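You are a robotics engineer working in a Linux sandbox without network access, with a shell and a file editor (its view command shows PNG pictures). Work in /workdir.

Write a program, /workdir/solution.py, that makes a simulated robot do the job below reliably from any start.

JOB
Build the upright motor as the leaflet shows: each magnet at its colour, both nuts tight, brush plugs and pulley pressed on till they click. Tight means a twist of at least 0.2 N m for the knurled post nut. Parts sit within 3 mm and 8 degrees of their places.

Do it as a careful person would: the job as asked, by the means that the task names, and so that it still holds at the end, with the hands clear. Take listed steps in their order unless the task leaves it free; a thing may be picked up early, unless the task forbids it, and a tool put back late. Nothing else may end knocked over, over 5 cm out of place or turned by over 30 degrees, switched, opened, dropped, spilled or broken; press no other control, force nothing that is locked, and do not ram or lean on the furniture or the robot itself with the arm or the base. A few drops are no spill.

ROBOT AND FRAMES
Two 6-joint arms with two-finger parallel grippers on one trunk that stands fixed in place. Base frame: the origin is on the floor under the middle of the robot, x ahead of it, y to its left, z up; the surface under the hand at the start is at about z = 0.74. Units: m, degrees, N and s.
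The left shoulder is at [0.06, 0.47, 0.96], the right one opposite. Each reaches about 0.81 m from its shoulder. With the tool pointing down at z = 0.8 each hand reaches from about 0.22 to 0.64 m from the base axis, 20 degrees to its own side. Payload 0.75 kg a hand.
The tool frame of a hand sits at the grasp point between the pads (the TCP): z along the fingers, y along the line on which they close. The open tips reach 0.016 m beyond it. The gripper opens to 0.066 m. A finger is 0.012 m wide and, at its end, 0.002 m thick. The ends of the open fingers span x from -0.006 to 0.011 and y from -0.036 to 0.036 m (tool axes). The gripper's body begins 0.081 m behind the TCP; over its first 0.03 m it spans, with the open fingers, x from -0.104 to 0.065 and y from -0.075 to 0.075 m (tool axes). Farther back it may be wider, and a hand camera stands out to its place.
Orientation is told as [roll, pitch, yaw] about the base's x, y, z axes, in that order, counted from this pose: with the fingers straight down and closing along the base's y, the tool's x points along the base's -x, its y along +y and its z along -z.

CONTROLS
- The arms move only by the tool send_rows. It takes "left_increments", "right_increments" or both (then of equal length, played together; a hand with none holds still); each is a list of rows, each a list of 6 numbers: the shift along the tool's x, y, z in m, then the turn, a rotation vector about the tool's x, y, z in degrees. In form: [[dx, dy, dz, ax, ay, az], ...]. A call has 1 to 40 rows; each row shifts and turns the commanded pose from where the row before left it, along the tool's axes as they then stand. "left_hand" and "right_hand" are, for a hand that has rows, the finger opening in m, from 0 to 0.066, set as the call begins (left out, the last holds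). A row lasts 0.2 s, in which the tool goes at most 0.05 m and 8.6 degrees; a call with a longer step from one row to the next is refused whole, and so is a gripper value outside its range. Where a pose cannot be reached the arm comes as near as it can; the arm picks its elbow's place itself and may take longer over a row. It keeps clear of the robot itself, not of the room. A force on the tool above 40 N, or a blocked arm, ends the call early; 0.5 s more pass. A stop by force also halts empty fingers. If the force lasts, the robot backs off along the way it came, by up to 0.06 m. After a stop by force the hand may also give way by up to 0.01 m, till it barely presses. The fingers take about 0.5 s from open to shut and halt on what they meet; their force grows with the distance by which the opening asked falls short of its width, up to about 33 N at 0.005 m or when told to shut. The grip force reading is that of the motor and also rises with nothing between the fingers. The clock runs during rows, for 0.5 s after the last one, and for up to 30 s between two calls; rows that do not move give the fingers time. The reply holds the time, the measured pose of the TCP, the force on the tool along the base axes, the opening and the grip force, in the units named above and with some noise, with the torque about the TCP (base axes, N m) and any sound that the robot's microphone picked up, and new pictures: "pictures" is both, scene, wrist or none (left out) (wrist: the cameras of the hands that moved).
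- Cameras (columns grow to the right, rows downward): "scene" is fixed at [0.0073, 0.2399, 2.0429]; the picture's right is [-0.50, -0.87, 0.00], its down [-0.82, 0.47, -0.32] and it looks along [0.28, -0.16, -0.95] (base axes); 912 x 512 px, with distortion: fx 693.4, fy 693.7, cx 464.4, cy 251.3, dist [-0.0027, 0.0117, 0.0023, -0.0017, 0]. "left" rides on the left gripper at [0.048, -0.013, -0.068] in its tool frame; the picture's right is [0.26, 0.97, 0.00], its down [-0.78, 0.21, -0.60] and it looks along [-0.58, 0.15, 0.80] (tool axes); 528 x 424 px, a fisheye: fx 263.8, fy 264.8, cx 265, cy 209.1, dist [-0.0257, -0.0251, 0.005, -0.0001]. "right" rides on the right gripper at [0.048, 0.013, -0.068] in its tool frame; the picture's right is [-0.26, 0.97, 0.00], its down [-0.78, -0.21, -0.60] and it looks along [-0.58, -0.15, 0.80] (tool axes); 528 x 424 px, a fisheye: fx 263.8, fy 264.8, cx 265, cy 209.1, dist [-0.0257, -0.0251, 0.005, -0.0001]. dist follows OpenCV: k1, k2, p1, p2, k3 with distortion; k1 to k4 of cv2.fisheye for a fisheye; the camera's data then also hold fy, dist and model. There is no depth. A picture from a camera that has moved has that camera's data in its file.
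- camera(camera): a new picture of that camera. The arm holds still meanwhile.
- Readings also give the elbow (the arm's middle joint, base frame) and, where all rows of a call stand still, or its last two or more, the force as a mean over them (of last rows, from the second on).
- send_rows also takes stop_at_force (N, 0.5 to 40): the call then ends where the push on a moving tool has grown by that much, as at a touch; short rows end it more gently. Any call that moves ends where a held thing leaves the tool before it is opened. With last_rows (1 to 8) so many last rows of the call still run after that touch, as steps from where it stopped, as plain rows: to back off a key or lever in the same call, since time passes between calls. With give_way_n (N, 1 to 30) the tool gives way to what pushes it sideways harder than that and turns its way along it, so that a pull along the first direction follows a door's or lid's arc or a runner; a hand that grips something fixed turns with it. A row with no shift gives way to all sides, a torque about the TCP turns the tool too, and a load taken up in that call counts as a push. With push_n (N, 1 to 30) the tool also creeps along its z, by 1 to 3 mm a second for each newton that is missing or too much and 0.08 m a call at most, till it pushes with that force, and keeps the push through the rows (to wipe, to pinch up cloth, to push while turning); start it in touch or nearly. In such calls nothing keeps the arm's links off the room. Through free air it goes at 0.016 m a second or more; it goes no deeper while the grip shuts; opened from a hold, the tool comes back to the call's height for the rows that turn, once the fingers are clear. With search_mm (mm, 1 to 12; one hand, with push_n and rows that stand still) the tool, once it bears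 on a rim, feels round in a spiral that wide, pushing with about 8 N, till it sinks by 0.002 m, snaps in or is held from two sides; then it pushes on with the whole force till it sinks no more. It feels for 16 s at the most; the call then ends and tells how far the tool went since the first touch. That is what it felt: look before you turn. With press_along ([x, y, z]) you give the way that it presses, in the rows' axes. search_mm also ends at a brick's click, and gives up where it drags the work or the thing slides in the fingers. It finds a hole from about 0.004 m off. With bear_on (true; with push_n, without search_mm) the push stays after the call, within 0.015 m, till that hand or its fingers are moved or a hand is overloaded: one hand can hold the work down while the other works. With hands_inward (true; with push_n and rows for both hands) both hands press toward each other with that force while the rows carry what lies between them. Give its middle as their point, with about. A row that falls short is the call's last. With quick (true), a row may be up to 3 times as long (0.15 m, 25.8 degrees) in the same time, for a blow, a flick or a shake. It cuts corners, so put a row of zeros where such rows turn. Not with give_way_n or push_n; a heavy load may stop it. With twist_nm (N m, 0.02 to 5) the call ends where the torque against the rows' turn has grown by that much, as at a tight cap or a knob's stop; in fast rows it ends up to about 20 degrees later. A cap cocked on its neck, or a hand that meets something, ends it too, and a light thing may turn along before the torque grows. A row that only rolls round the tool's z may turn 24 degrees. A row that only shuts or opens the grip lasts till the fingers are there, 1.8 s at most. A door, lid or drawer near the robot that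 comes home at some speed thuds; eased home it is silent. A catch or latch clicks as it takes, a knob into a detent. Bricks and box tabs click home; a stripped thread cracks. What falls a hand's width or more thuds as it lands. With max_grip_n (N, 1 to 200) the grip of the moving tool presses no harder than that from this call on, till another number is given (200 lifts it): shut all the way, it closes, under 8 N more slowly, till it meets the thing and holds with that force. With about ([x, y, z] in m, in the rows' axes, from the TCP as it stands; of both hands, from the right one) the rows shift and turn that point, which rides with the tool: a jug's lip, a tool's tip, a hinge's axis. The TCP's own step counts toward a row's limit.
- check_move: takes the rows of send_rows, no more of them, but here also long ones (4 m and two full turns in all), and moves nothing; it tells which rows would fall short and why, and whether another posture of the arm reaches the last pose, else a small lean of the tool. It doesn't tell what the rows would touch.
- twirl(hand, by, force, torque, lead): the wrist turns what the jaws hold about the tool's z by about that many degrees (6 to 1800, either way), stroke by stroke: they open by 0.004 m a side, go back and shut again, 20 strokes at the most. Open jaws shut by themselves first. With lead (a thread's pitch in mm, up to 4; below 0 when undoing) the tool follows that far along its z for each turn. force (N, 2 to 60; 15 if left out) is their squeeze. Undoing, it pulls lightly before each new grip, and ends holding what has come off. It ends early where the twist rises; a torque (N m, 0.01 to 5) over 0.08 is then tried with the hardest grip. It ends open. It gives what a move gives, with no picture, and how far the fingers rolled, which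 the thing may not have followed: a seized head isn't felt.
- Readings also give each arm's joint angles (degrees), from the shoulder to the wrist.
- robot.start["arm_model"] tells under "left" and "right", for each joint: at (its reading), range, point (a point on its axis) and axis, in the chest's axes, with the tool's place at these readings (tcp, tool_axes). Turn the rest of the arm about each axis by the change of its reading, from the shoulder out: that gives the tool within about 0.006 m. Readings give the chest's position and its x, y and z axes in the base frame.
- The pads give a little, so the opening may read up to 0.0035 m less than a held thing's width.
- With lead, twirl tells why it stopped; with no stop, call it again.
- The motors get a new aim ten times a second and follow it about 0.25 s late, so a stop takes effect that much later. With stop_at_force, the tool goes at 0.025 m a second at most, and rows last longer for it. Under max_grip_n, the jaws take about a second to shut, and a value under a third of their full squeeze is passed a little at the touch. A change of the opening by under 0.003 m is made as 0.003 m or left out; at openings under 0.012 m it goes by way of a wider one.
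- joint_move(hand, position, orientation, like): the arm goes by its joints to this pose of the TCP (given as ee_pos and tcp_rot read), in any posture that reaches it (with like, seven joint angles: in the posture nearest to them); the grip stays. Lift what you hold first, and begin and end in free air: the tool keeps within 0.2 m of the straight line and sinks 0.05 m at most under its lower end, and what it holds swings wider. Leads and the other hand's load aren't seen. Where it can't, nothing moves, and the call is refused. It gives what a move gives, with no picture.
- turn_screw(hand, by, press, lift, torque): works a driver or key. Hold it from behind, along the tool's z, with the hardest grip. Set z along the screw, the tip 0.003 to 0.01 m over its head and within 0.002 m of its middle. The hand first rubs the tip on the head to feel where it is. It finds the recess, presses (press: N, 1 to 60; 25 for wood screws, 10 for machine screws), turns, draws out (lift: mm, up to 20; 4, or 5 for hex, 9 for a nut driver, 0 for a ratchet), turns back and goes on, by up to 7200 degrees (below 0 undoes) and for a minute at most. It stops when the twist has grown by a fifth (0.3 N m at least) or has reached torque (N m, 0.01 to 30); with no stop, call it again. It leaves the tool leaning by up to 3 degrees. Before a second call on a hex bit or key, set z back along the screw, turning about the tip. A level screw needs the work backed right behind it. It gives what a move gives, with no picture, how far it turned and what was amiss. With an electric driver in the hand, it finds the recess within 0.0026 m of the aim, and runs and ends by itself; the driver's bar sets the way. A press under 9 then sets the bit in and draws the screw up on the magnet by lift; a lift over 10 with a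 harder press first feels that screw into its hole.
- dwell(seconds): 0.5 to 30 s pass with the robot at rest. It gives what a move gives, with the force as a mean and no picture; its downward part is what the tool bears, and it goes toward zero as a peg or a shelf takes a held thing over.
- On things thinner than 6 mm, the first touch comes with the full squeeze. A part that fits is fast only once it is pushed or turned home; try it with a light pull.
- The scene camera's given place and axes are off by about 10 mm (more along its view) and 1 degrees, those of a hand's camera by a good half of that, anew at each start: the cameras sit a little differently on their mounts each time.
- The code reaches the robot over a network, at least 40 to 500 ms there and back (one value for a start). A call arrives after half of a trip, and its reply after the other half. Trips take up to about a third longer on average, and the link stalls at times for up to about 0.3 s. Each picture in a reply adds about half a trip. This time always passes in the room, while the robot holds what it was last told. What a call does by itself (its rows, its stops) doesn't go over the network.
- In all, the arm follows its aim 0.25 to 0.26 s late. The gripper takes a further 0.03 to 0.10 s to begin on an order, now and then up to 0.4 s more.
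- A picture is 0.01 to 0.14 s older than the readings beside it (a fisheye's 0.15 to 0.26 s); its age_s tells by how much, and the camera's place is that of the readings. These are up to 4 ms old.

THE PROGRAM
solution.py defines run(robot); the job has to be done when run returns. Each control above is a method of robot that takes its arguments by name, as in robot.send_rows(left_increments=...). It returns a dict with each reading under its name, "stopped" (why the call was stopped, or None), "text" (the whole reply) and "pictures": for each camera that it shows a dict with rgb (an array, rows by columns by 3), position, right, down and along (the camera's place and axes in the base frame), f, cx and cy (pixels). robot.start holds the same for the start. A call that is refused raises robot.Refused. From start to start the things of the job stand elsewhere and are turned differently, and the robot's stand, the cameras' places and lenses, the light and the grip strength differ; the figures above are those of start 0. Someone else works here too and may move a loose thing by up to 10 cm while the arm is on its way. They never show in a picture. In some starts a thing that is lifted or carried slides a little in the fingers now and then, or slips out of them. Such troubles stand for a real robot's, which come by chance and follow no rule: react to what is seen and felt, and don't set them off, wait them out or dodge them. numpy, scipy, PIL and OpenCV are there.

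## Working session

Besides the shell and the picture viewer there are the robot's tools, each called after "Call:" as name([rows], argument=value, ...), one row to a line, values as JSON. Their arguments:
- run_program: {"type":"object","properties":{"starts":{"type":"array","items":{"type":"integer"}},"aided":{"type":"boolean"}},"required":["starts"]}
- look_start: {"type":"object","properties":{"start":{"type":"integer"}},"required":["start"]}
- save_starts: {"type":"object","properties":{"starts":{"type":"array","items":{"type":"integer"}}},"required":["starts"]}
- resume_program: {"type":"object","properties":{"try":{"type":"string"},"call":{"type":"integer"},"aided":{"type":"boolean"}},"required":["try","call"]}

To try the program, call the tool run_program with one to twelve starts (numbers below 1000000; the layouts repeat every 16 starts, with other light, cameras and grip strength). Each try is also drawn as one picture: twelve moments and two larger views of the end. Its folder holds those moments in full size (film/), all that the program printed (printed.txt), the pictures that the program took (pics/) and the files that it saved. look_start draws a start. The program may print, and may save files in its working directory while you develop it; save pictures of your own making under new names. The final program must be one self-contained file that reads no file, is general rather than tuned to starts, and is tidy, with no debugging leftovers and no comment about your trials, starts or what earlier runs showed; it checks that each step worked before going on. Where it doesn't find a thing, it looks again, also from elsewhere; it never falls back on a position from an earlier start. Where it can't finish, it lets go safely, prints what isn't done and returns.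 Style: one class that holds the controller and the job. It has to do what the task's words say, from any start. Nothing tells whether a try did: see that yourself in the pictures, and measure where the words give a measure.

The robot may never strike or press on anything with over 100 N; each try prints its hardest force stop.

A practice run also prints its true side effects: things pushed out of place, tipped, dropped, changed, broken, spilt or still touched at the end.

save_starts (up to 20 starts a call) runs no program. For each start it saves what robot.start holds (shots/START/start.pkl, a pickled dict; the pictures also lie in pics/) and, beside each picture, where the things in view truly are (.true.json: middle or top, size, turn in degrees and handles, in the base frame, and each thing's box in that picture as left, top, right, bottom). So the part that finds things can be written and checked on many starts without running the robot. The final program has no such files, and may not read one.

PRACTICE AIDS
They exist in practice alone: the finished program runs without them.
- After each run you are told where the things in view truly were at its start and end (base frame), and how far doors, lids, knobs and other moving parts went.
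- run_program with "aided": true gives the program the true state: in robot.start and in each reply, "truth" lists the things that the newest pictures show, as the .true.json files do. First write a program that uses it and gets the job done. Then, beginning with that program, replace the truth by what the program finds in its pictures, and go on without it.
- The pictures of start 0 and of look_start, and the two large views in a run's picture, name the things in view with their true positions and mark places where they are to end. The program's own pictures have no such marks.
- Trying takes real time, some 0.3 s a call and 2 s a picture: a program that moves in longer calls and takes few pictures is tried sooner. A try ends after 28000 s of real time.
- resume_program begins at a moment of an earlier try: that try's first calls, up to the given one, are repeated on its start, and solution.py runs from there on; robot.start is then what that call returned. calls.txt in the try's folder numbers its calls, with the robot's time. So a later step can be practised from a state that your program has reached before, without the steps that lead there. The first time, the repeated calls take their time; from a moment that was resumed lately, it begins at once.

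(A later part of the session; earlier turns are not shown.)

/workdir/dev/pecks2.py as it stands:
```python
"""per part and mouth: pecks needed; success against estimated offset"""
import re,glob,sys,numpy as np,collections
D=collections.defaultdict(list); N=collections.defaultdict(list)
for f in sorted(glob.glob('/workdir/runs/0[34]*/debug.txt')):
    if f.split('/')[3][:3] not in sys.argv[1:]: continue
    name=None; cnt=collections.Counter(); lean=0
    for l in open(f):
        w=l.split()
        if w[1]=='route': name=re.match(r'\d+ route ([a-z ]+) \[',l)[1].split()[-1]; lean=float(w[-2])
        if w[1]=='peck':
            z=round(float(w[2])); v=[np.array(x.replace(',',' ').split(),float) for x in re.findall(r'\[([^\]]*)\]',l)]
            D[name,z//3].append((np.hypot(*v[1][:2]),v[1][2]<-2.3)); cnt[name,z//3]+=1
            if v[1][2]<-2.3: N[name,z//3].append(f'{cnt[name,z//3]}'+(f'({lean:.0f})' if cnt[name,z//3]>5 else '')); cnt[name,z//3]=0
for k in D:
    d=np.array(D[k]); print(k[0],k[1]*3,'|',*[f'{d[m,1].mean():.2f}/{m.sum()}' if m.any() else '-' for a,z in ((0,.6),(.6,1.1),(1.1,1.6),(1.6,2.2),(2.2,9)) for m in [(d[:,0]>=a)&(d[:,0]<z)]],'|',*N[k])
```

Call:
run_program(starts=[130,135,137,140,141,142], aided=true)

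```text
start 130: the program ran to its end; ended at 1463 s after 542 calls; force stops 0; side effects: none; picture: runs/043_start130/film.png
truly, at the start (base frame, m): steel yoke ring middle [0.55, 0.205, 0.756], turned -104.0 degrees; red magnet middle [0.357, 0.3, 0.759], turned 123.0 degrees; blue magnet middle [0.364, 0.117, 0.759], turned -16.0 degrees; copper armature middle [0.424, -0.112, 0.789], turned -26.0 degrees; white thrust collar middle [0.36, 0.066, 0.744], turned -133.0 degrees; brown bearing bridge middle [0.466, 0.306, 0.744], turned -100.0 degrees; knurled post nut middle [0.305, -0.003, 0.746], turned 36.0 degrees; knurled post nut middle [0.435, -0.026, 0.746], turned 57.0 degrees; black brush plug middle [0.555, 0.101, 0.746], turned 16.0 degrees; black brush plug middle [0.551, -0.062, 0.746], turned 14.0 degrees; yellow drive pulley middle [0.489, -0.112, 0.746], turned 71.0 degrees; motor foot middle [0.45, 0.11, 0.786], turned -90.0 degrees; blue mailer right inner wall middle [0.427, 0.436, 0.741], turned to 0.0 degrees (shut 90.0, open 0.0); blue mailer right wall top middle [0.427, 0.47, 0.741], turned to 0.0 degrees (shut 90.0, open 0.0); drilled parts block middle [0.585, 0.01, 0.751], turned -90.0 degrees; blue mailer right front ear middle [0.335, 0.513, 0.741], turned to -0.0 degrees (shut 90.0, open 0.0)
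truly, at the end (base frame, m): steel yoke ring middle [0.445, 0.113, 0.77], turned -135.0 degrees; red magnet middle [0.445, 0.132, 0.776], turned 86.0 degrees; blue magnet middle [0.446, 0.093, 0.776], turned -89.0 degrees; copper armature middle [0.446, 0.112, 0.804], turned -70.0 degrees; brown bearing bridge middle [0.446, 0.112, 0.819], turned -91.0 degrees; knurled post nut middle [0.445, 0.066, 0.829], turned 47.0 degrees; knurled post nut middle [0.446, 0.158, 0.829], turned 64.0 degrees; black brush plug middle [0.446, 0.097, 0.822], turned 74.0 degrees; black brush plug middle [0.446, 0.126, 0.822], turned -105.0 degrees; yellow drive pulley middle [0.446, 0.112, 0.846], turned 100.0 degrees; blue mailer right inner wall middle [0.427, 0.436, 0.741], turned to 0.0 degrees (shut 90.0, open 0.0); blue mailer right wall top middle [0.427, 0.47, 0.741], turned to 0.0 degrees (shut 90.0, open 0.0); blue mailer right outer wall middle [0.427, 0.505, 0.741], turned to 0.0 degrees (shut 90.0, open 0.0); blue mailer right back ear middle [0.519, 0.513, 0.741], turned to 0.0 degrees (shut 90.0, open 0.0); blue mailer middle [0.427, 0.645, 0.741], turned -90.0 degrees; yellow panel plug middle [0.59, -0.452, 0.746], turned -90.0 degrees
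truly, parts that move: blue mailer right inner wall turns from 90 (shut) to 0 (open) degrees: 0 at the start, 0 to 0 on the way, 0 at the end; blue mailer right wall top turns from 90 (shut) to 0 (open) degrees: 0 at the start, 0 to 0 on the way, 0 at the end; blue mailer right front ear turns from 90 (shut) to 0 (open) degrees: -0 at the start, -0 to -0 on the way, -0 at the end; blue mailer right outer wall turns from 90 (shut) to 0 (open) degrees: 0 at the start, 0 to 0 on the way, 0 at the end; blue mailer front wall turns from 90 (shut) to 0 (open) degrees: 0 at the start, 0 to 0 on the way, 0 at the end; blue mailer right back ear turns from 90 (shut) to 0 (open) degrees: 0 at the start, 0 to 0 on the way, 0 at the end; blue mailer right lid wing turns from 90 (shut) to 0 (open) degrees: 0 at the start, 0 to 0 on the way, 0 at the end
The motor is built.
time 1462.5 calls 543

start 135: the program ran to its end; ended at 1557 s after 576 calls; force stops 0; side effects: none; picture: runs/043_start135/film.png
truly, at the start (base frame, m): steel yoke ring middle [0.29, -0.111, 0.756], turned -84.0 degrees; red magnet middle [0.34, 0.04, 0.759], turned 112.0 degrees; blue magnet middle [0.307, 0.086, 0.759], turned 60.0 degrees; copper armature middle [0.567, -0.31, 0.789], turned -177.0 degrees; white thrust collar middle [0.585, -0.041, 0.744], turned -95.0 degrees; brown bearing bridge middle [0.493, 0.092, 0.744], turned -93.0 degrees; knurled post nut middle [0.368, -0.209, 0.746], turned -73.0 degrees; knurled post nut middle [0.286, -0.245, 0.746], turned 156.0 degrees; black brush plug middle [0.568, -0.084, 0.746], turned -121.0 degrees; black brush plug middle [0.444, -0.195, 0.746], turned -99.0 degrees; yellow drive pulley middle [0.384, -0.293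, 0.746], turned -133.0 degrees; motor foot middle [0.4, -0.09, 0.786], turned -90.0 degrees; blue mailer right inner wall middle [0.377, 0.236, 0.741], turned to 0.0 degrees (shut 90.0, open 0.0); blue mailer right wall top middle [0.377, 0.27, 0.741], turned to 0.0 degrees (shut 90.0, open 0.0); blue mailer right outer wall middle [0.377, 0.305, 0.741], turned to 0.0 degrees (shut 90.0, open 0.0); blue mailer right front ear middle [0.285, 0.313, 0.741], turned to -0.0 degrees (shut 90.0, open 0.0)
truly, at the end (base frame, m): steel yoke ring middle [0.397, -0.091, 0.77], turned -84.0 degrees; red magnet middle [0.398, -0.072, 0.776], turned 87.0 degrees; blue magnet middle [0.398, -0.109, 0.776], turned -89.0 degrees; copper armature middle [0.397, -0.091, 0.804], turned -116.0 degrees; brown bearing bridge middle [0.398, -0.091, 0.819], turned -91.0 degrees; knurled post nut middle [0.397, -0.137, 0.829], turned -83.0 degrees; knurled post nut middle [0.398, -0.045, 0.829], turned 144.0 degrees; black brush plug middle [0.398, -0.077, 0.823], turned -75.0 degrees; black brush plug middle [0.398, -0.105, 0.822], turned 105.0 degrees; yellow drive pulley middle [0.397, -0.091, 0.846], turned -105.0 degrees; blue mailer front wall middle [0.284, 0.445, 0.741], turned to 0.0 degrees (shut 90.0, open 0.0); blue mailer middle [0.377, 0.445, 0.741], turned -90.0 degrees; blue mailer right front ear middle [0.285, 0.313, 0.741], turned to -0.0 degrees (shut 90.0, open 0.0); blue mailer right outer wall middle [0.377, 0.305, 0.741], turned to 0.0 degrees (shut 90.0, open 0.0); blue mailer left front ear middle [0.285, 0.577, 0.741], turned to -0.0 degrees (shut 90.0, open 0.0); blue mailer right wall top middle [0.377, 0.27, 0.741], turned to 0.0 degrees (shut 90.0, open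 0.0)
truly, parts that move: blue mailer right inner wall turns from 90 (shut) to 0 (open) degrees: 0 at the start, 0 to 0 on the way, 0 at the end; blue mailer right wall top turns from 90 (shut) to 0 (open) degrees: 0 at the start, 0 to 0 on the way, 0 at the end; blue mailer right outer wall turns from 90 (shut) to 0 (open) degrees: 0 at the start, 0 to 0 on the way, 0 at the end; blue mailer right front ear turns from 90 (shut) to 0 (open) degrees: -0 at the start, -0 to -0 on the way, -0 at the end; blue mailer front wall turns from 90 (shut) to 0 (open) degrees: 0 at the start, 0 to 0 on the way, 0 at the end; blue mailer left front ear turns from 90 (shut) to 0 (open) degrees: -0 at the start, -0 to -0 on the way, -0 at the end; blue mailer right back ear turns from 90 (shut) to 0 (open) degrees: 0 at the start, 0 to 0 on the way, 0 at the end; blue mailer right lid wing turns from 90 (shut) to 0 (open) degrees: 0 at the start, 0 to 0 on the way, 0 at the end
The motor is built.
time 1556.8 calls 577

start 137: the program ran to its end; ended at 1191 s after 319 calls; force stops 0; side effects: none; picture: runs/043_start137/film.png
truly, at the start (base frame, m): steel yoke ring middle [0.413, 0.035, 0.756], turned -66.0 degrees; red magnet middle [0.321, 0.116, 0.759], turned 63.0 degrees; blue magnet middle [0.295, -0.019, 0.759], turned 26.0 degrees; copper armature middle [0.357, -0.229, 0.789], turned -50.0 degrees; white thrust collar middle [0.295, -0.169, 0.744], turned -121.0 degrees; brown bearing bridge middle [0.572, 0.007, 0.744], turned -50.0 degrees; knurled post nut middle [0.311, -0.116, 0.746], turned -106.0 degrees; knurled post nut middle [0.385, -0.298, 0.746], turned -3.0 degrees; black brush plug middle [0.478, -0.191, 0.746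], turned -141.0 degrees; black brush plug middle [0.468, -0.315, 0.746], turned -63.0 degrees; yellow drive pulley middle [0.429, -0.247, 0.746], turned 14.0 degrees; drilled parts block middle [0.585, -0.19, 0.751], turned -90.0 degrees; motor foot middle [0.45, -0.09, 0.786], turned -90.0 degrees; yellow panel plug middle [0.59, -0.652, 0.746], turned -90.0 degrees; blue mailer right inner wall middle [0.427, 0.236, 0.741], turned to 0.0 degrees (shut 90.0, open 0.0); blue mailer right wall top middle [0.427, 0.27, 0.741], turned to 0.0 degrees (shut 90.0, open 0.0)
truly, at the end (base frame, m): steel yoke ring middle [0.468, -0.104, 0.775], turned -75.0 degrees; red magnet middle [0.321, 0.116, 0.759], turned 63.0 degrees; blue magnet middle [0.295, -0.019, 0.759], turned 26.0 degrees; copper armature middle [0.357, -0.229, 0.789], turned -50.0 degrees; white thrust collar middle [0.295, -0.169, 0.744], turned -121.0 degrees; brown bearing bridge middle [0.572, 0.007, 0.744], turned -50.0 degrees; knurled post nut middle [0.311, -0.116, 0.746], turned -106.0 degrees; knurled post nut middle [0.385, -0.298, 0.746], turned -3.0 degrees; black brush plug middle [0.478, -0.191, 0.746], turned -141.0 degrees; black brush plug middle [0.468, -0.315, 0.746], turned -63.0 degrees; yellow drive pulley middle [0.429, -0.247, 0.746], turned 14.0 degrees; blue mailer front wall middle [0.334, 0.445, 0.741], turned to 0.0 degrees (shut 90.0, open 0.0); blue mailer right front ear middle [0.335, 0.313, 0.741], turned to -0.0 degrees (shut 90.0, open 0.0); blue mailer middle [0.427, 0.445, 0.741], turned -90.0 degrees; blue mailer left front ear middle [0.335, 0.577, 0.741], turned to -0.0 degrees (shut 90.0, open 0.0); blue mailer right outer wall middle [0.427, 0.305, 0.741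], turned to 0.0 degrees (shut 90.0, open 0.0)
truly, parts that move: blue mailer right inner wall turns from 90 (shut) to 0 (open) degrees: 0 at the start, 0 to 0 on the way, 0 at the end; blue mailer right wall top turns from 90 (shut) to 0 (open) degrees: 0 at the start, 0 to 0 on the way, 0 at the end; blue mailer right front ear turns from 90 (shut) to 0 (open) degrees: -0 at the start, -0 to -0 on the way, -0 at the end; blue mailer right outer wall turns from 90 (shut) to 0 (open) degrees: 0 at the start, 0 to 0 on the way, 0 at the end; blue mailer front wall turns from 90 (shut) to 0 (open) degrees: 0 at the start, 0 to 0 on the way, 0 at the end; blue mailer left front ear turns from 90 (shut) to 0 (open) degrees: -0 at the start, -0 to -0 on the way, -0 at the end; blue mailer right back ear turns from 90 (shut) to 0 (open) degrees: 0 at the start, 0 to 0 on the way, 0 at the end; blue mailer right lid wing turns from 90 (shut) to 0 (open) degrees: 0 at the start, 0 to 0 on the way, 0 at the end
ring: the ring is not between the fingers any more
ring: the ring is nowhere to be seen
ring: the ring is nowhere to be seen
ring: the ring is nowhere to be seen
ring: the ring is nowhere to be seen
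ring: the ring is nowhere to be seen
Not done: ring, red magnet, blue magnet, armature, collar, bridge, left nut, right nut, left plug, right plug, pulley
time 1190.9 calls 320

start 140: the program ran to its end; ended at 1783 s after 647 calls; force stops 0; side effects: none; picture: runs/043_start140/film.png
truly, at the start (base frame, m): steel yoke ring middle [0.541, 0.241, 0.756], turned -108.0 degrees; red magnet middle [0.392, 0.115, 0.759], turned -14.0 degrees; blue magnet middle [0.312, -0.136, 0.759], turned -79.0 degrees; copper armature middle [0.478, 0.114, 0.789], turned -38.0 degrees; white thrust collar middle [0.29, -0.212, 0.744], turned 1.0 degrees; brown bearing bridge middle [0.577, 0.056, 0.744], turned -115.0 degrees; knurled post nut middle [0.489, -0.192, 0.746], turned 13.0 degrees; knurled post nut middle [0.347, -0.236, 0.746], turned -175.0 degrees; black brush plug middle [0.661, -0.253, 0.746], turned -118.0 degrees; black brush plug middle [0.54, -0.253, 0.746], turned -159.0 degrees; yellow drive pulley middle [0.464, -0.241, 0.746], turned -115.0 degrees; motor foot middle [0.45, -0.04, 0.786], turned -90.0 degrees; blue mailer right inner wall middle [0.427, 0.286, 0.741], turned to 0.0 degrees (shut 90.0, open 0.0); drilled parts block middle [0.585, -0.14, 0.751], turned -90.0 degrees; blue mailer right wall top middle [0.427, 0.32, 0.741], turned to 0.0 degrees (shut 90.0, open 0.0); blue mailer right front ear middle [0.335, 0.363, 0.741], turned to -0.0 degrees (shut 90.0, open 0.0)
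truly, at the end (base frame, m): steel yoke ring middle [0.45, -0.039, 0.77], turned -64.0 degrees; red magnet middle [0.451, -0.021, 0.776], turned 86.0 degrees; blue magnet middle [0.451, -0.058, 0.776], turned -85.0 degrees; copper armature middle [0.45, -0.04, 0.804], turned -35.0 degrees; brown bearing bridge middle [0.45, -0.039, 0.819], turned -90.0 degrees; knurled post nut middle [0.45, -0.085, 0.829], turned -78.0 degrees; knurled post nut middle [0.45, 0.007, 0.829], turned 128.0 degrees; black brush plug middle [0.45, -0.054, 0.822], turned 138.0 degrees; black brush plug middle [0.45, -0.025, 0.822], turned -103.0 degrees; yellow drive pulley middle [0.45, -0.04, 0.846], turned -115.0 degrees; blue mailer right front ear middle [0.335, 0.363, 0.741], turned to -0.0 degrees (shut 90.0, open 0.0); blue mailer right outer wall middle [0.427, 0.355, 0.741], turned to 0.0 degrees (shut 90.0, open 0.0); blue mailer middle [0.427, 0.495, 0.741], turned -90.0 degrees; blue mailer right wall top middle [0.427, 0.32, 0.741], turned to 0.0 degrees (shut 90.0, open 0.0); blue mailer right inner wall middle [0.427, 0.286, 0.741], turned to 0.0 degrees (shut 90.0, open 0.0); blue mailer right back ear middle [0.519, 0.363, 0.741], turned to 0.0 degrees (shut 90.0, open 0.0)
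truly, parts that move: blue mailer right inner wall turns from 90 (shut) to 0 (open) degrees: 0 at the start, 0 to 0 on the way, 0 at the end; blue mailer right wall top turns from 90 (shut) to 0 (open) degrees: 0 at the start, 0 to 0 on the way, 0 at the end; blue mailer right front ear turns from 90 (shut) to 0 (open) degrees: -0 at the start, -0 to -0 on the way, -0 at the end; blue mailer right outer wall turns from 90 (shut) to 0 (open) degrees: 0 at the start, 0 to 0 on the way, 0 at the end; blue mailer right back ear turns from 90 (shut) to 0 (open) degrees: 0 at the start, 0 to 0 on the way, 0 at the end; blue mailer front wall turns from 90 (shut) to 0 (open) degrees: 0 at the start, 0 to 0 on the way, 0 at the end; blue mailer right lid wing turns from 90 (shut) to 0 (open) degrees: 0 at the start, 0 to 0 on the way, 0 at the end
ring: the ring is not where it was
right nut: the right nut is not between the fingers any more
The motor is built.
time 1783.3 calls 648

start 141: the program ran to its end; ended at 2213 s after 708 calls; force stops 0; side effects: none; picture: runs/043_start141/film.png
truly, at the start (base frame, m): steel yoke ring middle [0.481, 0.306, 0.756], turned 70.0 degrees; red magnet middle [0.411, 0.301, 0.759], turned -25.0 degrees; blue magnet middle [0.383, 0.246, 0.759], turned 140.0 degrees; copper armature middle [0.442, 0.219, 0.789], turned 11.0 degrees; white thrust collar middle [0.434, 0.006, 0.744], turned -47.0 degrees; brown bearing bridge middle [0.636, 0.235, 0.744], turned -106.0 degrees; knurled post nut middle [0.408, 0.079, 0.746], turned -29.0 degrees; knurled post nut middle [0.426, -0.046, 0.746], turned -65.0 degrees; black brush plug middle [0.492, 0.002, 0.746], turned -137.0 degrees; black brush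 plug middle [0.662, -0.088, 0.746], turned -25.0 degrees; yellow drive pulley middle [0.506, -0.063, 0.746], turned -150.0 degrees; blue mailer right inner wall middle [0.477, 0.436, 0.741], turned to 0.0 degrees (shut 90.0, open 0.0); motor foot middle [0.5, 0.11, 0.786], turned -90.0 degrees; blue mailer right wall top middle [0.477, 0.47, 0.741], turned to 0.0 degrees (shut 90.0, open 0.0); blue mailer right outer wall middle [0.477, 0.505, 0.741], turned to 0.0 degrees (shut 90.0, open 0.0); blue mailer right front ear middle [0.385, 0.513, 0.741], turned to -0.0 degrees (shut 90.0, open 0.0)
truly, at the end (base frame, m): steel yoke ring middle [0.492, 0.111, 0.77], turned 23.0 degrees; red magnet middle [0.494, 0.129, 0.776], turned 83.0 degrees; blue magnet middle [0.491, 0.092, 0.776], turned -94.0 degrees; copper armature middle [0.492, 0.111, 0.804], turned -52.0 degrees; brown bearing bridge middle [0.492, 0.111, 0.819], turned -94.0 degrees; knurled post nut middle [0.49, 0.065, 0.829], turned -38.0 degrees; knurled post nut middle [0.496, 0.157, 0.829], turned -46.0 degrees; black brush plug middle [0.493, 0.125, 0.822], turned 99.0 degrees; black brush plug middle [0.673, -0.065, 0.747], turned -115.0 degrees; yellow drive pulley middle [0.506, -0.063, 0.746], turned -150.0 degrees; blue mailer right front ear middle [0.385, 0.513, 0.741], turned to -0.0 degrees (shut 90.0, open 0.0); blue mailer right inner wall middle [0.477, 0.436, 0.741], turned to 0.0 degrees (shut 90.0, open 0.0); blue mailer right wall top middle [0.477, 0.47, 0.741], turned to 0.0 degrees (shut 90.0, open 0.0); blue mailer right outer wall middle [0.477, 0.505, 0.741], turned to 0.0 degrees (shut 90.0, open 0.0); blue mailer front wall middle [0.384, 0.645, 0.741], turned to 0.0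 degrees (shut 90.0, open 0.0); blue mailer right back ear middle [0.569, 0.513, 0.741], turned to 0.0 degrees (shut 90.0, open 0.0)
truly, parts that move: blue mailer right inner wall turns from 90 (shut) to 0 (open) degrees: 0 at the start, 0 to 0 on the way, 0 at the end; blue mailer right wall top turns from 90 (shut) to 0 (open) degrees: 0 at the start, 0 to 0 on the way, 0 at the end; blue mailer right outer wall turns from 90 (shut) to 0 (open) degrees: 0 at the start, 0 to 0 on the way, 0 at the end; blue mailer right front ear turns from 90 (shut) to 0 (open) degrees: -0 at the start, -0 to -0 on the way, -0 at the end; blue mailer front wall turns from 90 (shut) to 0 (open) degrees: 0 at the start, 0 to 0 on the way, 0 at the end; blue mailer right back ear turns from 90 (shut) to 0 (open) degrees: 0 at the start, 0 to 0 on the way, 0 at the end; blue mailer right lid wing turns from 90 (shut) to 0 (open) degrees: 0 at the start, 0 to 0 on the way, 0 at the end
right plug: the right plug was not gripped well
right plug: no arm can take the right plug to its place
right plug: no arm can take the right plug to its place
right plug: no arm can take the right plug to its place
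right plug: no arm can take the right plug to its place
right plug: no arm can take the right plug to its place
Not done: right plug, pulley
time 2212.4 calls 709

start 142: the program ran to its end; ended at 1398 s after 551 calls; force stops 0; side effects: none; picture: runs/043_start142/film.png
truly, at the start (base frame, m): steel yoke ring middle [0.307, 0.088, 0.756], turned 74.0 degrees; red magnet middle [0.418, 0.125, 0.759], turned 68.0 degrees; blue magnet middle [0.382, 0.036, 0.759], turned -123.0 degrees; copper armature middle [0.526, -0.023, 0.789], turned -37.0 degrees; white thrust collar middle [0.335, -0.189, 0.744], turned 72.0 degrees; brown bearing bridge middle [0.553, 0.091, 0.744], turned 136.0 degrees; knurled post nut middle [0.25, -0.129, 0.746], turned 21.0 degrees; knurled post nut middle [0.31, -0.308, 0.746], turned -162.0 degrees; black brush plug middle [0.542, -0.154, 0.761], turned 87.0 degrees; black brush plug middle [0.479, -0.171, 0.746], turned 69.0 degrees; yellow drive pulley middle [0.398, -0.284, 0.746], turned -41.0 degrees; motor foot middle [0.4, -0.09, 0.786], turned -90.0 degrees; drilled parts block middle [0.543, -0.14, 0.751], turned -93.0 degrees; blue mailer right inner wall middle [0.377, 0.236, 0.741], turned to 0.0 degrees (shut 90.0, open 0.0); blue mailer right wall top middle [0.377, 0.27, 0.741], turned to 0.0 degrees (shut 90.0, open 0.0); blue mailer right outer wall middle [0.377, 0.305, 0.741], turned to 0.0 degrees (shut 90.0, open 0.0)
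truly, at the end (base frame, m): steel yoke ring middle [0.396, -0.09, 0.77], turned 73.0 degrees; red magnet middle [0.395, -0.071, 0.776], turned 93.0 degrees; blue magnet middle [0.397, -0.108, 0.776], turned -87.0 degrees; copper armature middle [0.396, -0.089, 0.804], turned 11.0 degrees; brown bearing bridge middle [0.397, -0.09, 0.819], turned 92.0 degrees; knurled post nut middle [0.395, -0.043, 0.829], turned 2.0 degrees; knurled post nut middle [0.398, -0.135, 0.829], turned -149.0 degrees; black brush plug middle [0.397, -0.104, 0.822], turned 118.0 degrees; black brush plug middle [0.396, -0.075, 0.822], turned -73.0 degrees; yellow drive pulley middle [0.396, -0.089, 0.846], turned -25.0 degrees; blue mailer front wall middle [0.284, 0.445, 0.741], turned to 0.0 degrees (shut 90.0, open 0.0); blue mailer middle [0.377, 0.445, 0.741], turned -90.0 degrees; blue mailer right front ear middle [0.285, 0.313, 0.741], turned to -0.0 degrees (shut 90.0, open 0.0); blue mailer right outer wall middle [0.377, 0.305, 0.741], turned to 0.0 degrees (shut 90.0, open 0.0); blue mailer right wall top middle [0.377, 0.27, 0.741], turned to 0.0 degrees (shut 90.0, open 0.0); blue mailer left front ear middle [0.285, 0.577, 0.741], turned to -0.0 degrees (shut 90.0, open 0.0)
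truly, parts that move: blue mailer right inner wall turns from 90 (shut) to 0 (open) degrees: 0 at the start, 0 to 0 on the way, 0 at the end; blue mailer right wall top turns from 90 (shut) to 0 (open) degrees: 0 at the start, 0 to 0 on the way, 0 at the end; blue mailer right outer wall turns from 90 (shut) to 0 (open) degrees: 0 at the start, 0 to 0 on the way, 0 at the end; blue mailer right front ear turns from 90 (shut) to 0 (open) degrees: -0 at the start, -0 to -0 on the way, -0 at the end; blue mailer front wall turns from 90 (shut) to 0 (open) degrees: 0 at the start, 0 to 0 on the way, 0 at the end; blue mailer left front ear turns from 90 (shut) to 0 (open) degrees: -0 at the start, -0 to -0 on the way, -0 at the end; blue mailer right back ear turns from 90 (shut) to 0 (open) degrees: 0 at the start, 0 to 0 on the way, 0 at the end; blue mailer right lid wing turns from 90 (shut) to 0 (open) degrees: 0 at the start, 0 to 0 on the way, 0 at the end
The motor is built.
time 1398.0 calls 552
```

```bash
cd /workdir; W=150 dev/g 043_start137 47 130 | head -24; echo; W=190 dev/g 043_start141 440 500 'route|rest|grasp|felt|shut|MISHAP|spotted|unsett|stopped' | head -30; echo; W=150 dev/g 043_start135 440 580 'route|heard|press|placed|DONE|lower'; ./py dev/pecks2.py 043
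```

```text
48 spotted sup 0.86 n 768 ring 0.85 [-37.02 124.85 16.48] 0.0
48 spotted sup 0.67 n 670 parts block 0.66 [135.2 -99.55 10.78] 0.0
48 spotted sup 0.78 n 938 armature 0.77 [-93.07 -139.15 47.89] 0.0
48 spotted sup 0.90 n 621 bridge 0.88 [121.3 97.64 3.45] 0.0
48 spotted sup 0.79 n 425 pulley 0.77 [-21.28 -157.08 6.07] 0.0
48 spotted sup 0.82 n 318 red magnet 0.8 [-129.33 205.87 19.1] 0.0
48 spotted sup 0.87 n 319 blue magnet 0.84 [-155.2 71.16 19.41] 0.0
48 spotted sup 0.82 n 293 left plug 0.79 [27.68 -100.47 6.22] 90.0
48 spotted sup 0.82 n 246 right plug 0.79 [18.2 -224.79 6.21] 90.0
48 spotted sup 0.82 n 398 left nut 0.8 [-139.1 -25.88 6.47] 0.0
48 spotted sup 0.81 n 369 right nut 0.78 [-64.77 -207.94 6.01] 0.0
48 spotted sup 0.85 n 275 collar 0.83 [-155.35 -79.23 4.07] 0.0
48 route ring [('r', 0.7), ('r', 0.3)] 15.0 15.0 58
52 rest sup 0.88 n 263 ring [0. 0.58 -0.47 -0. 0. 0.]
54 rest sup 0.85 n 268 ring [0.1 0.13 -0.45 -0. -0. 0.]
56 at grasp [0.6 0.73 0.42 -0.41 0.35 -0.18] -0.56 -14.14 65.9 [-2.9, -4.1, 2.5]
57 shut 56.8 33.1 [1.1, 1.6, 4.0]
59 held sup 0.74 n 265 [-0.72 0.24 0. 0.07 -0.02 -0.18] loose [-0.78 0.03 1.07] slide 0.0 False
62 held sup 0.84 n 265 [-0.07 -0.01 0. 0.07 -0.04 -0.24] loose [-0.14 -0.24 0.63] slide -0.0 False
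62 foot sup 0.85 n 390 [-0.23 0.58 0.04 -0.02 -0.01 0.07]
66 held sup 0.81 n 265 [-0.01 0. 0. -0.04 -0.04 0.03] loose [-0.08 -0.23 0.32] slide -0.0 False
66 foot sup 0.80 n 397 [0.06 0.09 -0.03 -0. -0. -0.03]
67 dry [0.38 -0.25 6.03]
68 peck 22.62 [0. 0.] [1.96 1.57 0.31] [-1.4, -0.9, 7.4] 56.8

441 at grasp [-0.22 1.22 0.03 -0.07 -0.37 0.01] 0.08 0.3 39.0 [-8.2, -9.6, 5.7]
442 shut 11.6 33.3 [-6.2, -6.9, 4.8]
451 route left plug [('l', 4.9), ('l', 6.4)] 45.0 45.0 13
456 rest sup 0.90 n 115 left plug [0.27 -0.25 -0.22 0.09 -0. 0.]
459 rest sup 0.81 n 93 left plug [0.49 -0.17 0.56 -0.41 -0. 0.]
461 at grasp [-0.57 0.31 -0.27 -0.5 0.19 0.21] 0.59 -0.93 39.1 [-5.1, 6.7, 7.0]
462 shut 11.4 33.0 [-4.0, 4.2, 5.4]
495 route right plug [('r', 15.7), ('r', 1.5), ('l', 2.5), ('l', 4.0)] 42.74 30.0 13
500 rest sup 0.88 n 127 right plug [-0.57 -0.77 -0.84 0.75 0.47 -0.]

454 route left plug [('r', 3.0), ('r', 4.1)] 40.0 50.0 13
476 lower 65.15 [-0.45 0.74 1.87] [0.9, 0.3, 2.7]
477 press 5 [-0.14 15.12 84.45] [0.1, -0.3, 7.3]
478 press 10 [0.12 15.51 84.25] [-0.5, -0.6, 13.2]
479 heard snap
479 press 15 [0.12 15.27 83.42] [-2.2, -1.6, 17.6]
480 heard pop
483 placed sup 0.88 n 66 [0.03 0.05 -2.18 -1.63 -0.25 0.]
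483 DONE left plug t=1311 [('black bru', [399, -77, 823], -74.0, 0), ('black bru', [444, -195, 746], -99.0, 90), ('motor foo', [399, -91, 786], -90.0,
483 route right plug [('r', 0.3), ('r', 0.2), ('l', 2.8), ('l', 4.3)] 10.0 10.0 13
500 route right plug [('l', 2.8), ('l', 4.3)] 40.0 49.98 13
544 lower 65.06 [-0.29 -0.16 1.73] [0.8, 0.4, 3.8]
545 heard snap
545 press 5 [0.2 -14.55 85.19] [-3.2, 2.9, 8.7]
549 placed sup 0.94 n 64 [-0.01 -0.07 -3.5 2.06 -0.53 -0.]
549 DONE right plug t=1481 [('black bru', [398, -77, 823], -75.0, 0), ('black bru', [398, -105, 822], 105.0, 0), ('motor foo', [398, -91, 786], -91.0,
549 route pulley [('r', 0.1), ('r', 0.0)] 0.0 0.06 28
569 lower 97.07 [0.44 0.91 3.99] [1.9, 0.4, 10.1]
570 press 5 [0.51 0.81 102.99] [0.5, -0.3, 13.6]
571 heard snap
571 press 10 [0.25 0.34 102.17] [3.0, 1.7, 17.5]
575 placed sup 0.79 n 162 [-0.28 0.18 0.46 -0.91 0.06 0.]
575 DONE pulley t=1548 [('yellow dr', [397, -91, 846], -105.0, 0), ('motor foo', [398, -91, 786], -91.0, 0)]
ring 21 | 0.50/4 0.60/5 0.00/1 0.00/1 0.00/3 | 4 1 1 4 1
magnet 45 | 1.00/2 1.00/7 1.00/1 - - | 1 1 1 1 1 1 1 1 1 1
armature 42 | 1.00/3 1.00/2 1.00/1 1.00/1 - | 1 1 1 1 1 1 1
armature 21 | 0.20/5 0.33/6 0.50/2 0.00/2 0.25/4 | 1 8(0) 7(25) 2 1
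collar 111 | 1.00/2 1.00/2 1.00/1 - - | 1 1 1 1 1
collar 99 | 1.00/4 1.00/1 - - - | 1 1 1 1 1
bridge 111 | 1.00/1 1.00/4 1.00/1 - 0.50/2 | 1 1 1 1 2 1 1
bridge 99 | 0.50/4 0.25/4 0.00/2 1.00/1 0.14/7 | 1 1 2 2 12(25)
bridge 90 | 1.00/1 0.75/4 1.00/1 - 0.00/1 | 1 1 1 1 3
nut 93 | 1.00/7 1.00/2 1.00/1 - - | 1 1 1 1 1 1 1 1 1 1
plug 81 | 0.67/3 0.62/8 0.22/9 0.00/2 0.00/3 | 8(50) 2 1 8(50) 1 1 1 1 2
pulley 111 | 1.00/3 1.00/1 - - - | 1 1 1 1
```

View /workdir/runs/043_start137/film.png

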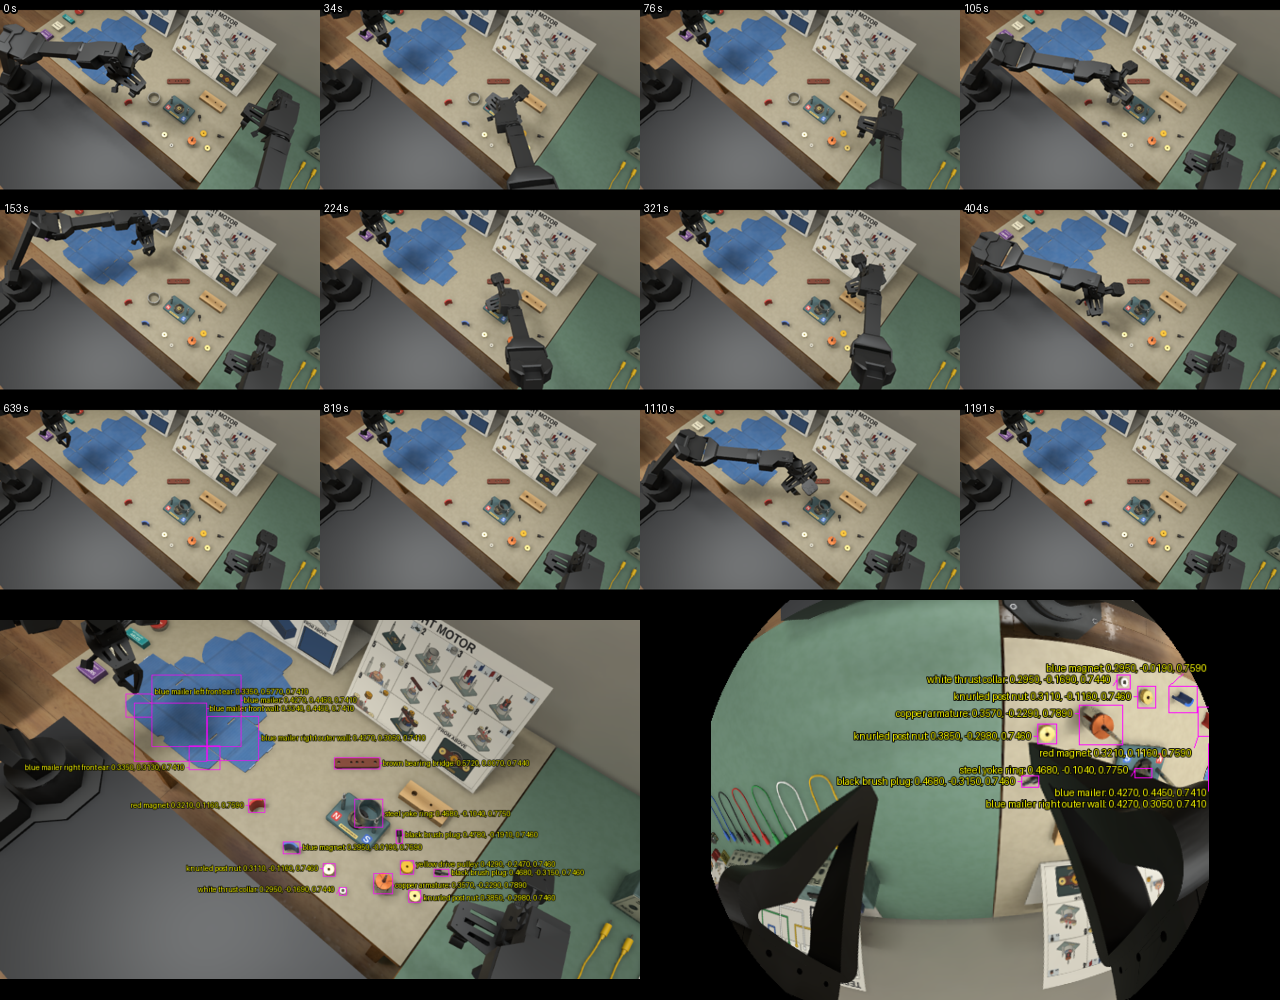

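```bash
cd /workdir && grep -h " heard " runs/0[34]*/debug.txt | awk '{$1="";print}' | sort | uniq -c; grep -H "heard pop" runs/0[34]*/debug.txt; W=150 dev/g 043_start137 66 85 | head -24; echo; W=190 dev/g 043_start141 500 530 'route|rest|grasp|felt|shut|MISHAP|spotted|unsett|stopped' | head -30; cat dev/tr.py | head -20; cat dev/calls.py | head
```

```text
      2  heard pop
     93  heard snap
      2  heard thud
runs/040_start96/debug.txt:605 heard pop
runs/043_start135/debug.txt:480 heard pop
66 held sup 0.81 n 265 [-0.01 0. 0. -0.04 -0.04 0.03] loose [-0.08 -0.23 0.32] slide -0.0 False
66 foot sup 0.80 n 397 [0.06 0.09 -0.03 -0. -0. -0.03]
67 dry [0.38 -0.25 6.03]
68 peck 22.62 [0. 0.] [1.96 1.57 0.31] [-1.4, -0.9, 7.4] 56.8
69 peck 22.62 [0. 0.] [-0.53 1.04 -0.09] [-1.9, -1.0, 6.5] 56.8
70 peck 22.62 [0. -0.6] [0.79 -0.49 0.54] [-1.6, -2.3, 10.2] 56.8
72 stopped  8 (right hand): the held thing left the tool
73 MISHAP the ring is not between the fingers any more
82 spotted sup 0.15 n 334 ring 0.06 [73.89 100.13 16.43] 0.0
82 spotted sup 0.25 n 364 ring 0.17 [-56.56 -9.04 28.92] 90.0
84 spot sup 0.72 n 396 right

500 rest sup 0.88 n 127 right plug [-0.57 -0.77 -0.84 0.75 0.47 -0.]
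506 unsettled [-1.39 -1.17 1.19 0.04 -0.53 -0.04]
507 rest sup 0.85 n 121 right plug [-0.43 -0.4 -0.69 0.03 0.02 -0.]
509 at grasp [-0.38 -0.42 -0.14 0.03 0.14 0.04] 0.05 4.65 18.1 [-7.0, -5.7, 2.6]
510 felt 0.35 [-3.3, -4.4, 2.2]
511 shut 0.0 25.6 [-2.8, -3.1, 1.6]
512 MISHAP the right plug was not gripped well
521 spotted sup 0.83 n 290 right plug 0.81 [192.51 -163.45 6.61] 90.0
521 MISHAP no arm can take the right plug to its place
"""tr.py RUN NAME a z: a thing's truth, call by call (only changes)"""
from dims import *
L=log_of(sys.argv[1]); last=None
for n in range(int(sys.argv[3]),min(int(sys.argv[4])+1,len(L))):
    r=L[n]['r']; now=[((np.array(t['centre'])*1e3).round().astype(int).tolist(),t['yaw'],t.get('tilt')) for t in r.get('truth',[]) if sys.argv[2] in t['name'] and 'panel' not in t['name'] and 'centre' in t]
    if now!=last: print(n,*now,'w %.1f %.1f'%(r['left_gripper_width']*1e3,r['right_gripper_width']*1e3),r.get('heard') or '')
    last=now
"""calls.py RUN a z: readings per call; tip in the foot frame"""
from dims import *
L=log_of(sys.argv[1]); a,z=int(sys.argv[2]),int(sys.argv[3]); b=builder(sys.argv[1],a)
for n in range(a,z+1):
    l=L[n]; r=l['r']; kw=l['kw']; b.reply=r; h='left' if 'left_increments' in kw else 'right'
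    opts={k.replace(h+'_',''):round(v,3) if isinstance(v,float) else v for k,v in kw.items() if 'incr' not in k}; T=invert(b.foot)@b.tool(h)
    print(n,h[0],len(kw[h+'_increments']),opts,'tip',apply(T,FINGERTIP).round(1),'lean %.0f'%tilt(T@POINTING_DOWN),'q',b.angles(h).round().astype(int),'w %.1f'%b.opening(h),'F',np.round(r[h+'_wrist_force']).astype(int),(r['stopped'] or '')[11:60],r.get('heard') or '')
```

```bash
cd /workdir; ls; wc -l src/*.py; ls dev
```

```text
build
dev
pics
py
runs
shots
show
solution.py
src
src_026
src_038
src_042
start0
v
  104 src/a_geometry.py
  190 src/b_shapes.py
  241 src/c_vision.py
  194 src/d_parts.py
  409 src/e_control.py
  256 src/f_seeing.py
  346 src/g_handling.py
 1740 total
__pycache__
asm.py
bot.py
cal.py
cal2.py
calls.py
cases.py
depths.py
dims.py
drops.py
ed.py
errs.py
fake.py
farpicks.py
feet.py
feet2.py
final.py
g
gaps.py
geofit.py
held.py
hosts.py
kin.py
layouts.py
mag.py
mag2.py
models.py
mont.py
motor.py
motor028.py
motor030.py
motor031.py
moves.py
nuts.py
peckbias.py
pecks.py
pecks2.py
pic.py
plans.py
plot.py
plugs.py
randplans.py
replay.py
respot.py
rig.py
rim.py
sights.py
sol_026.py
strip.py
strokes.py
strokes2.py
surv.py
surv2.py
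tails.py
toppled.py
tr.py
track.py
upto.py
vis.py
wrapper.py
```

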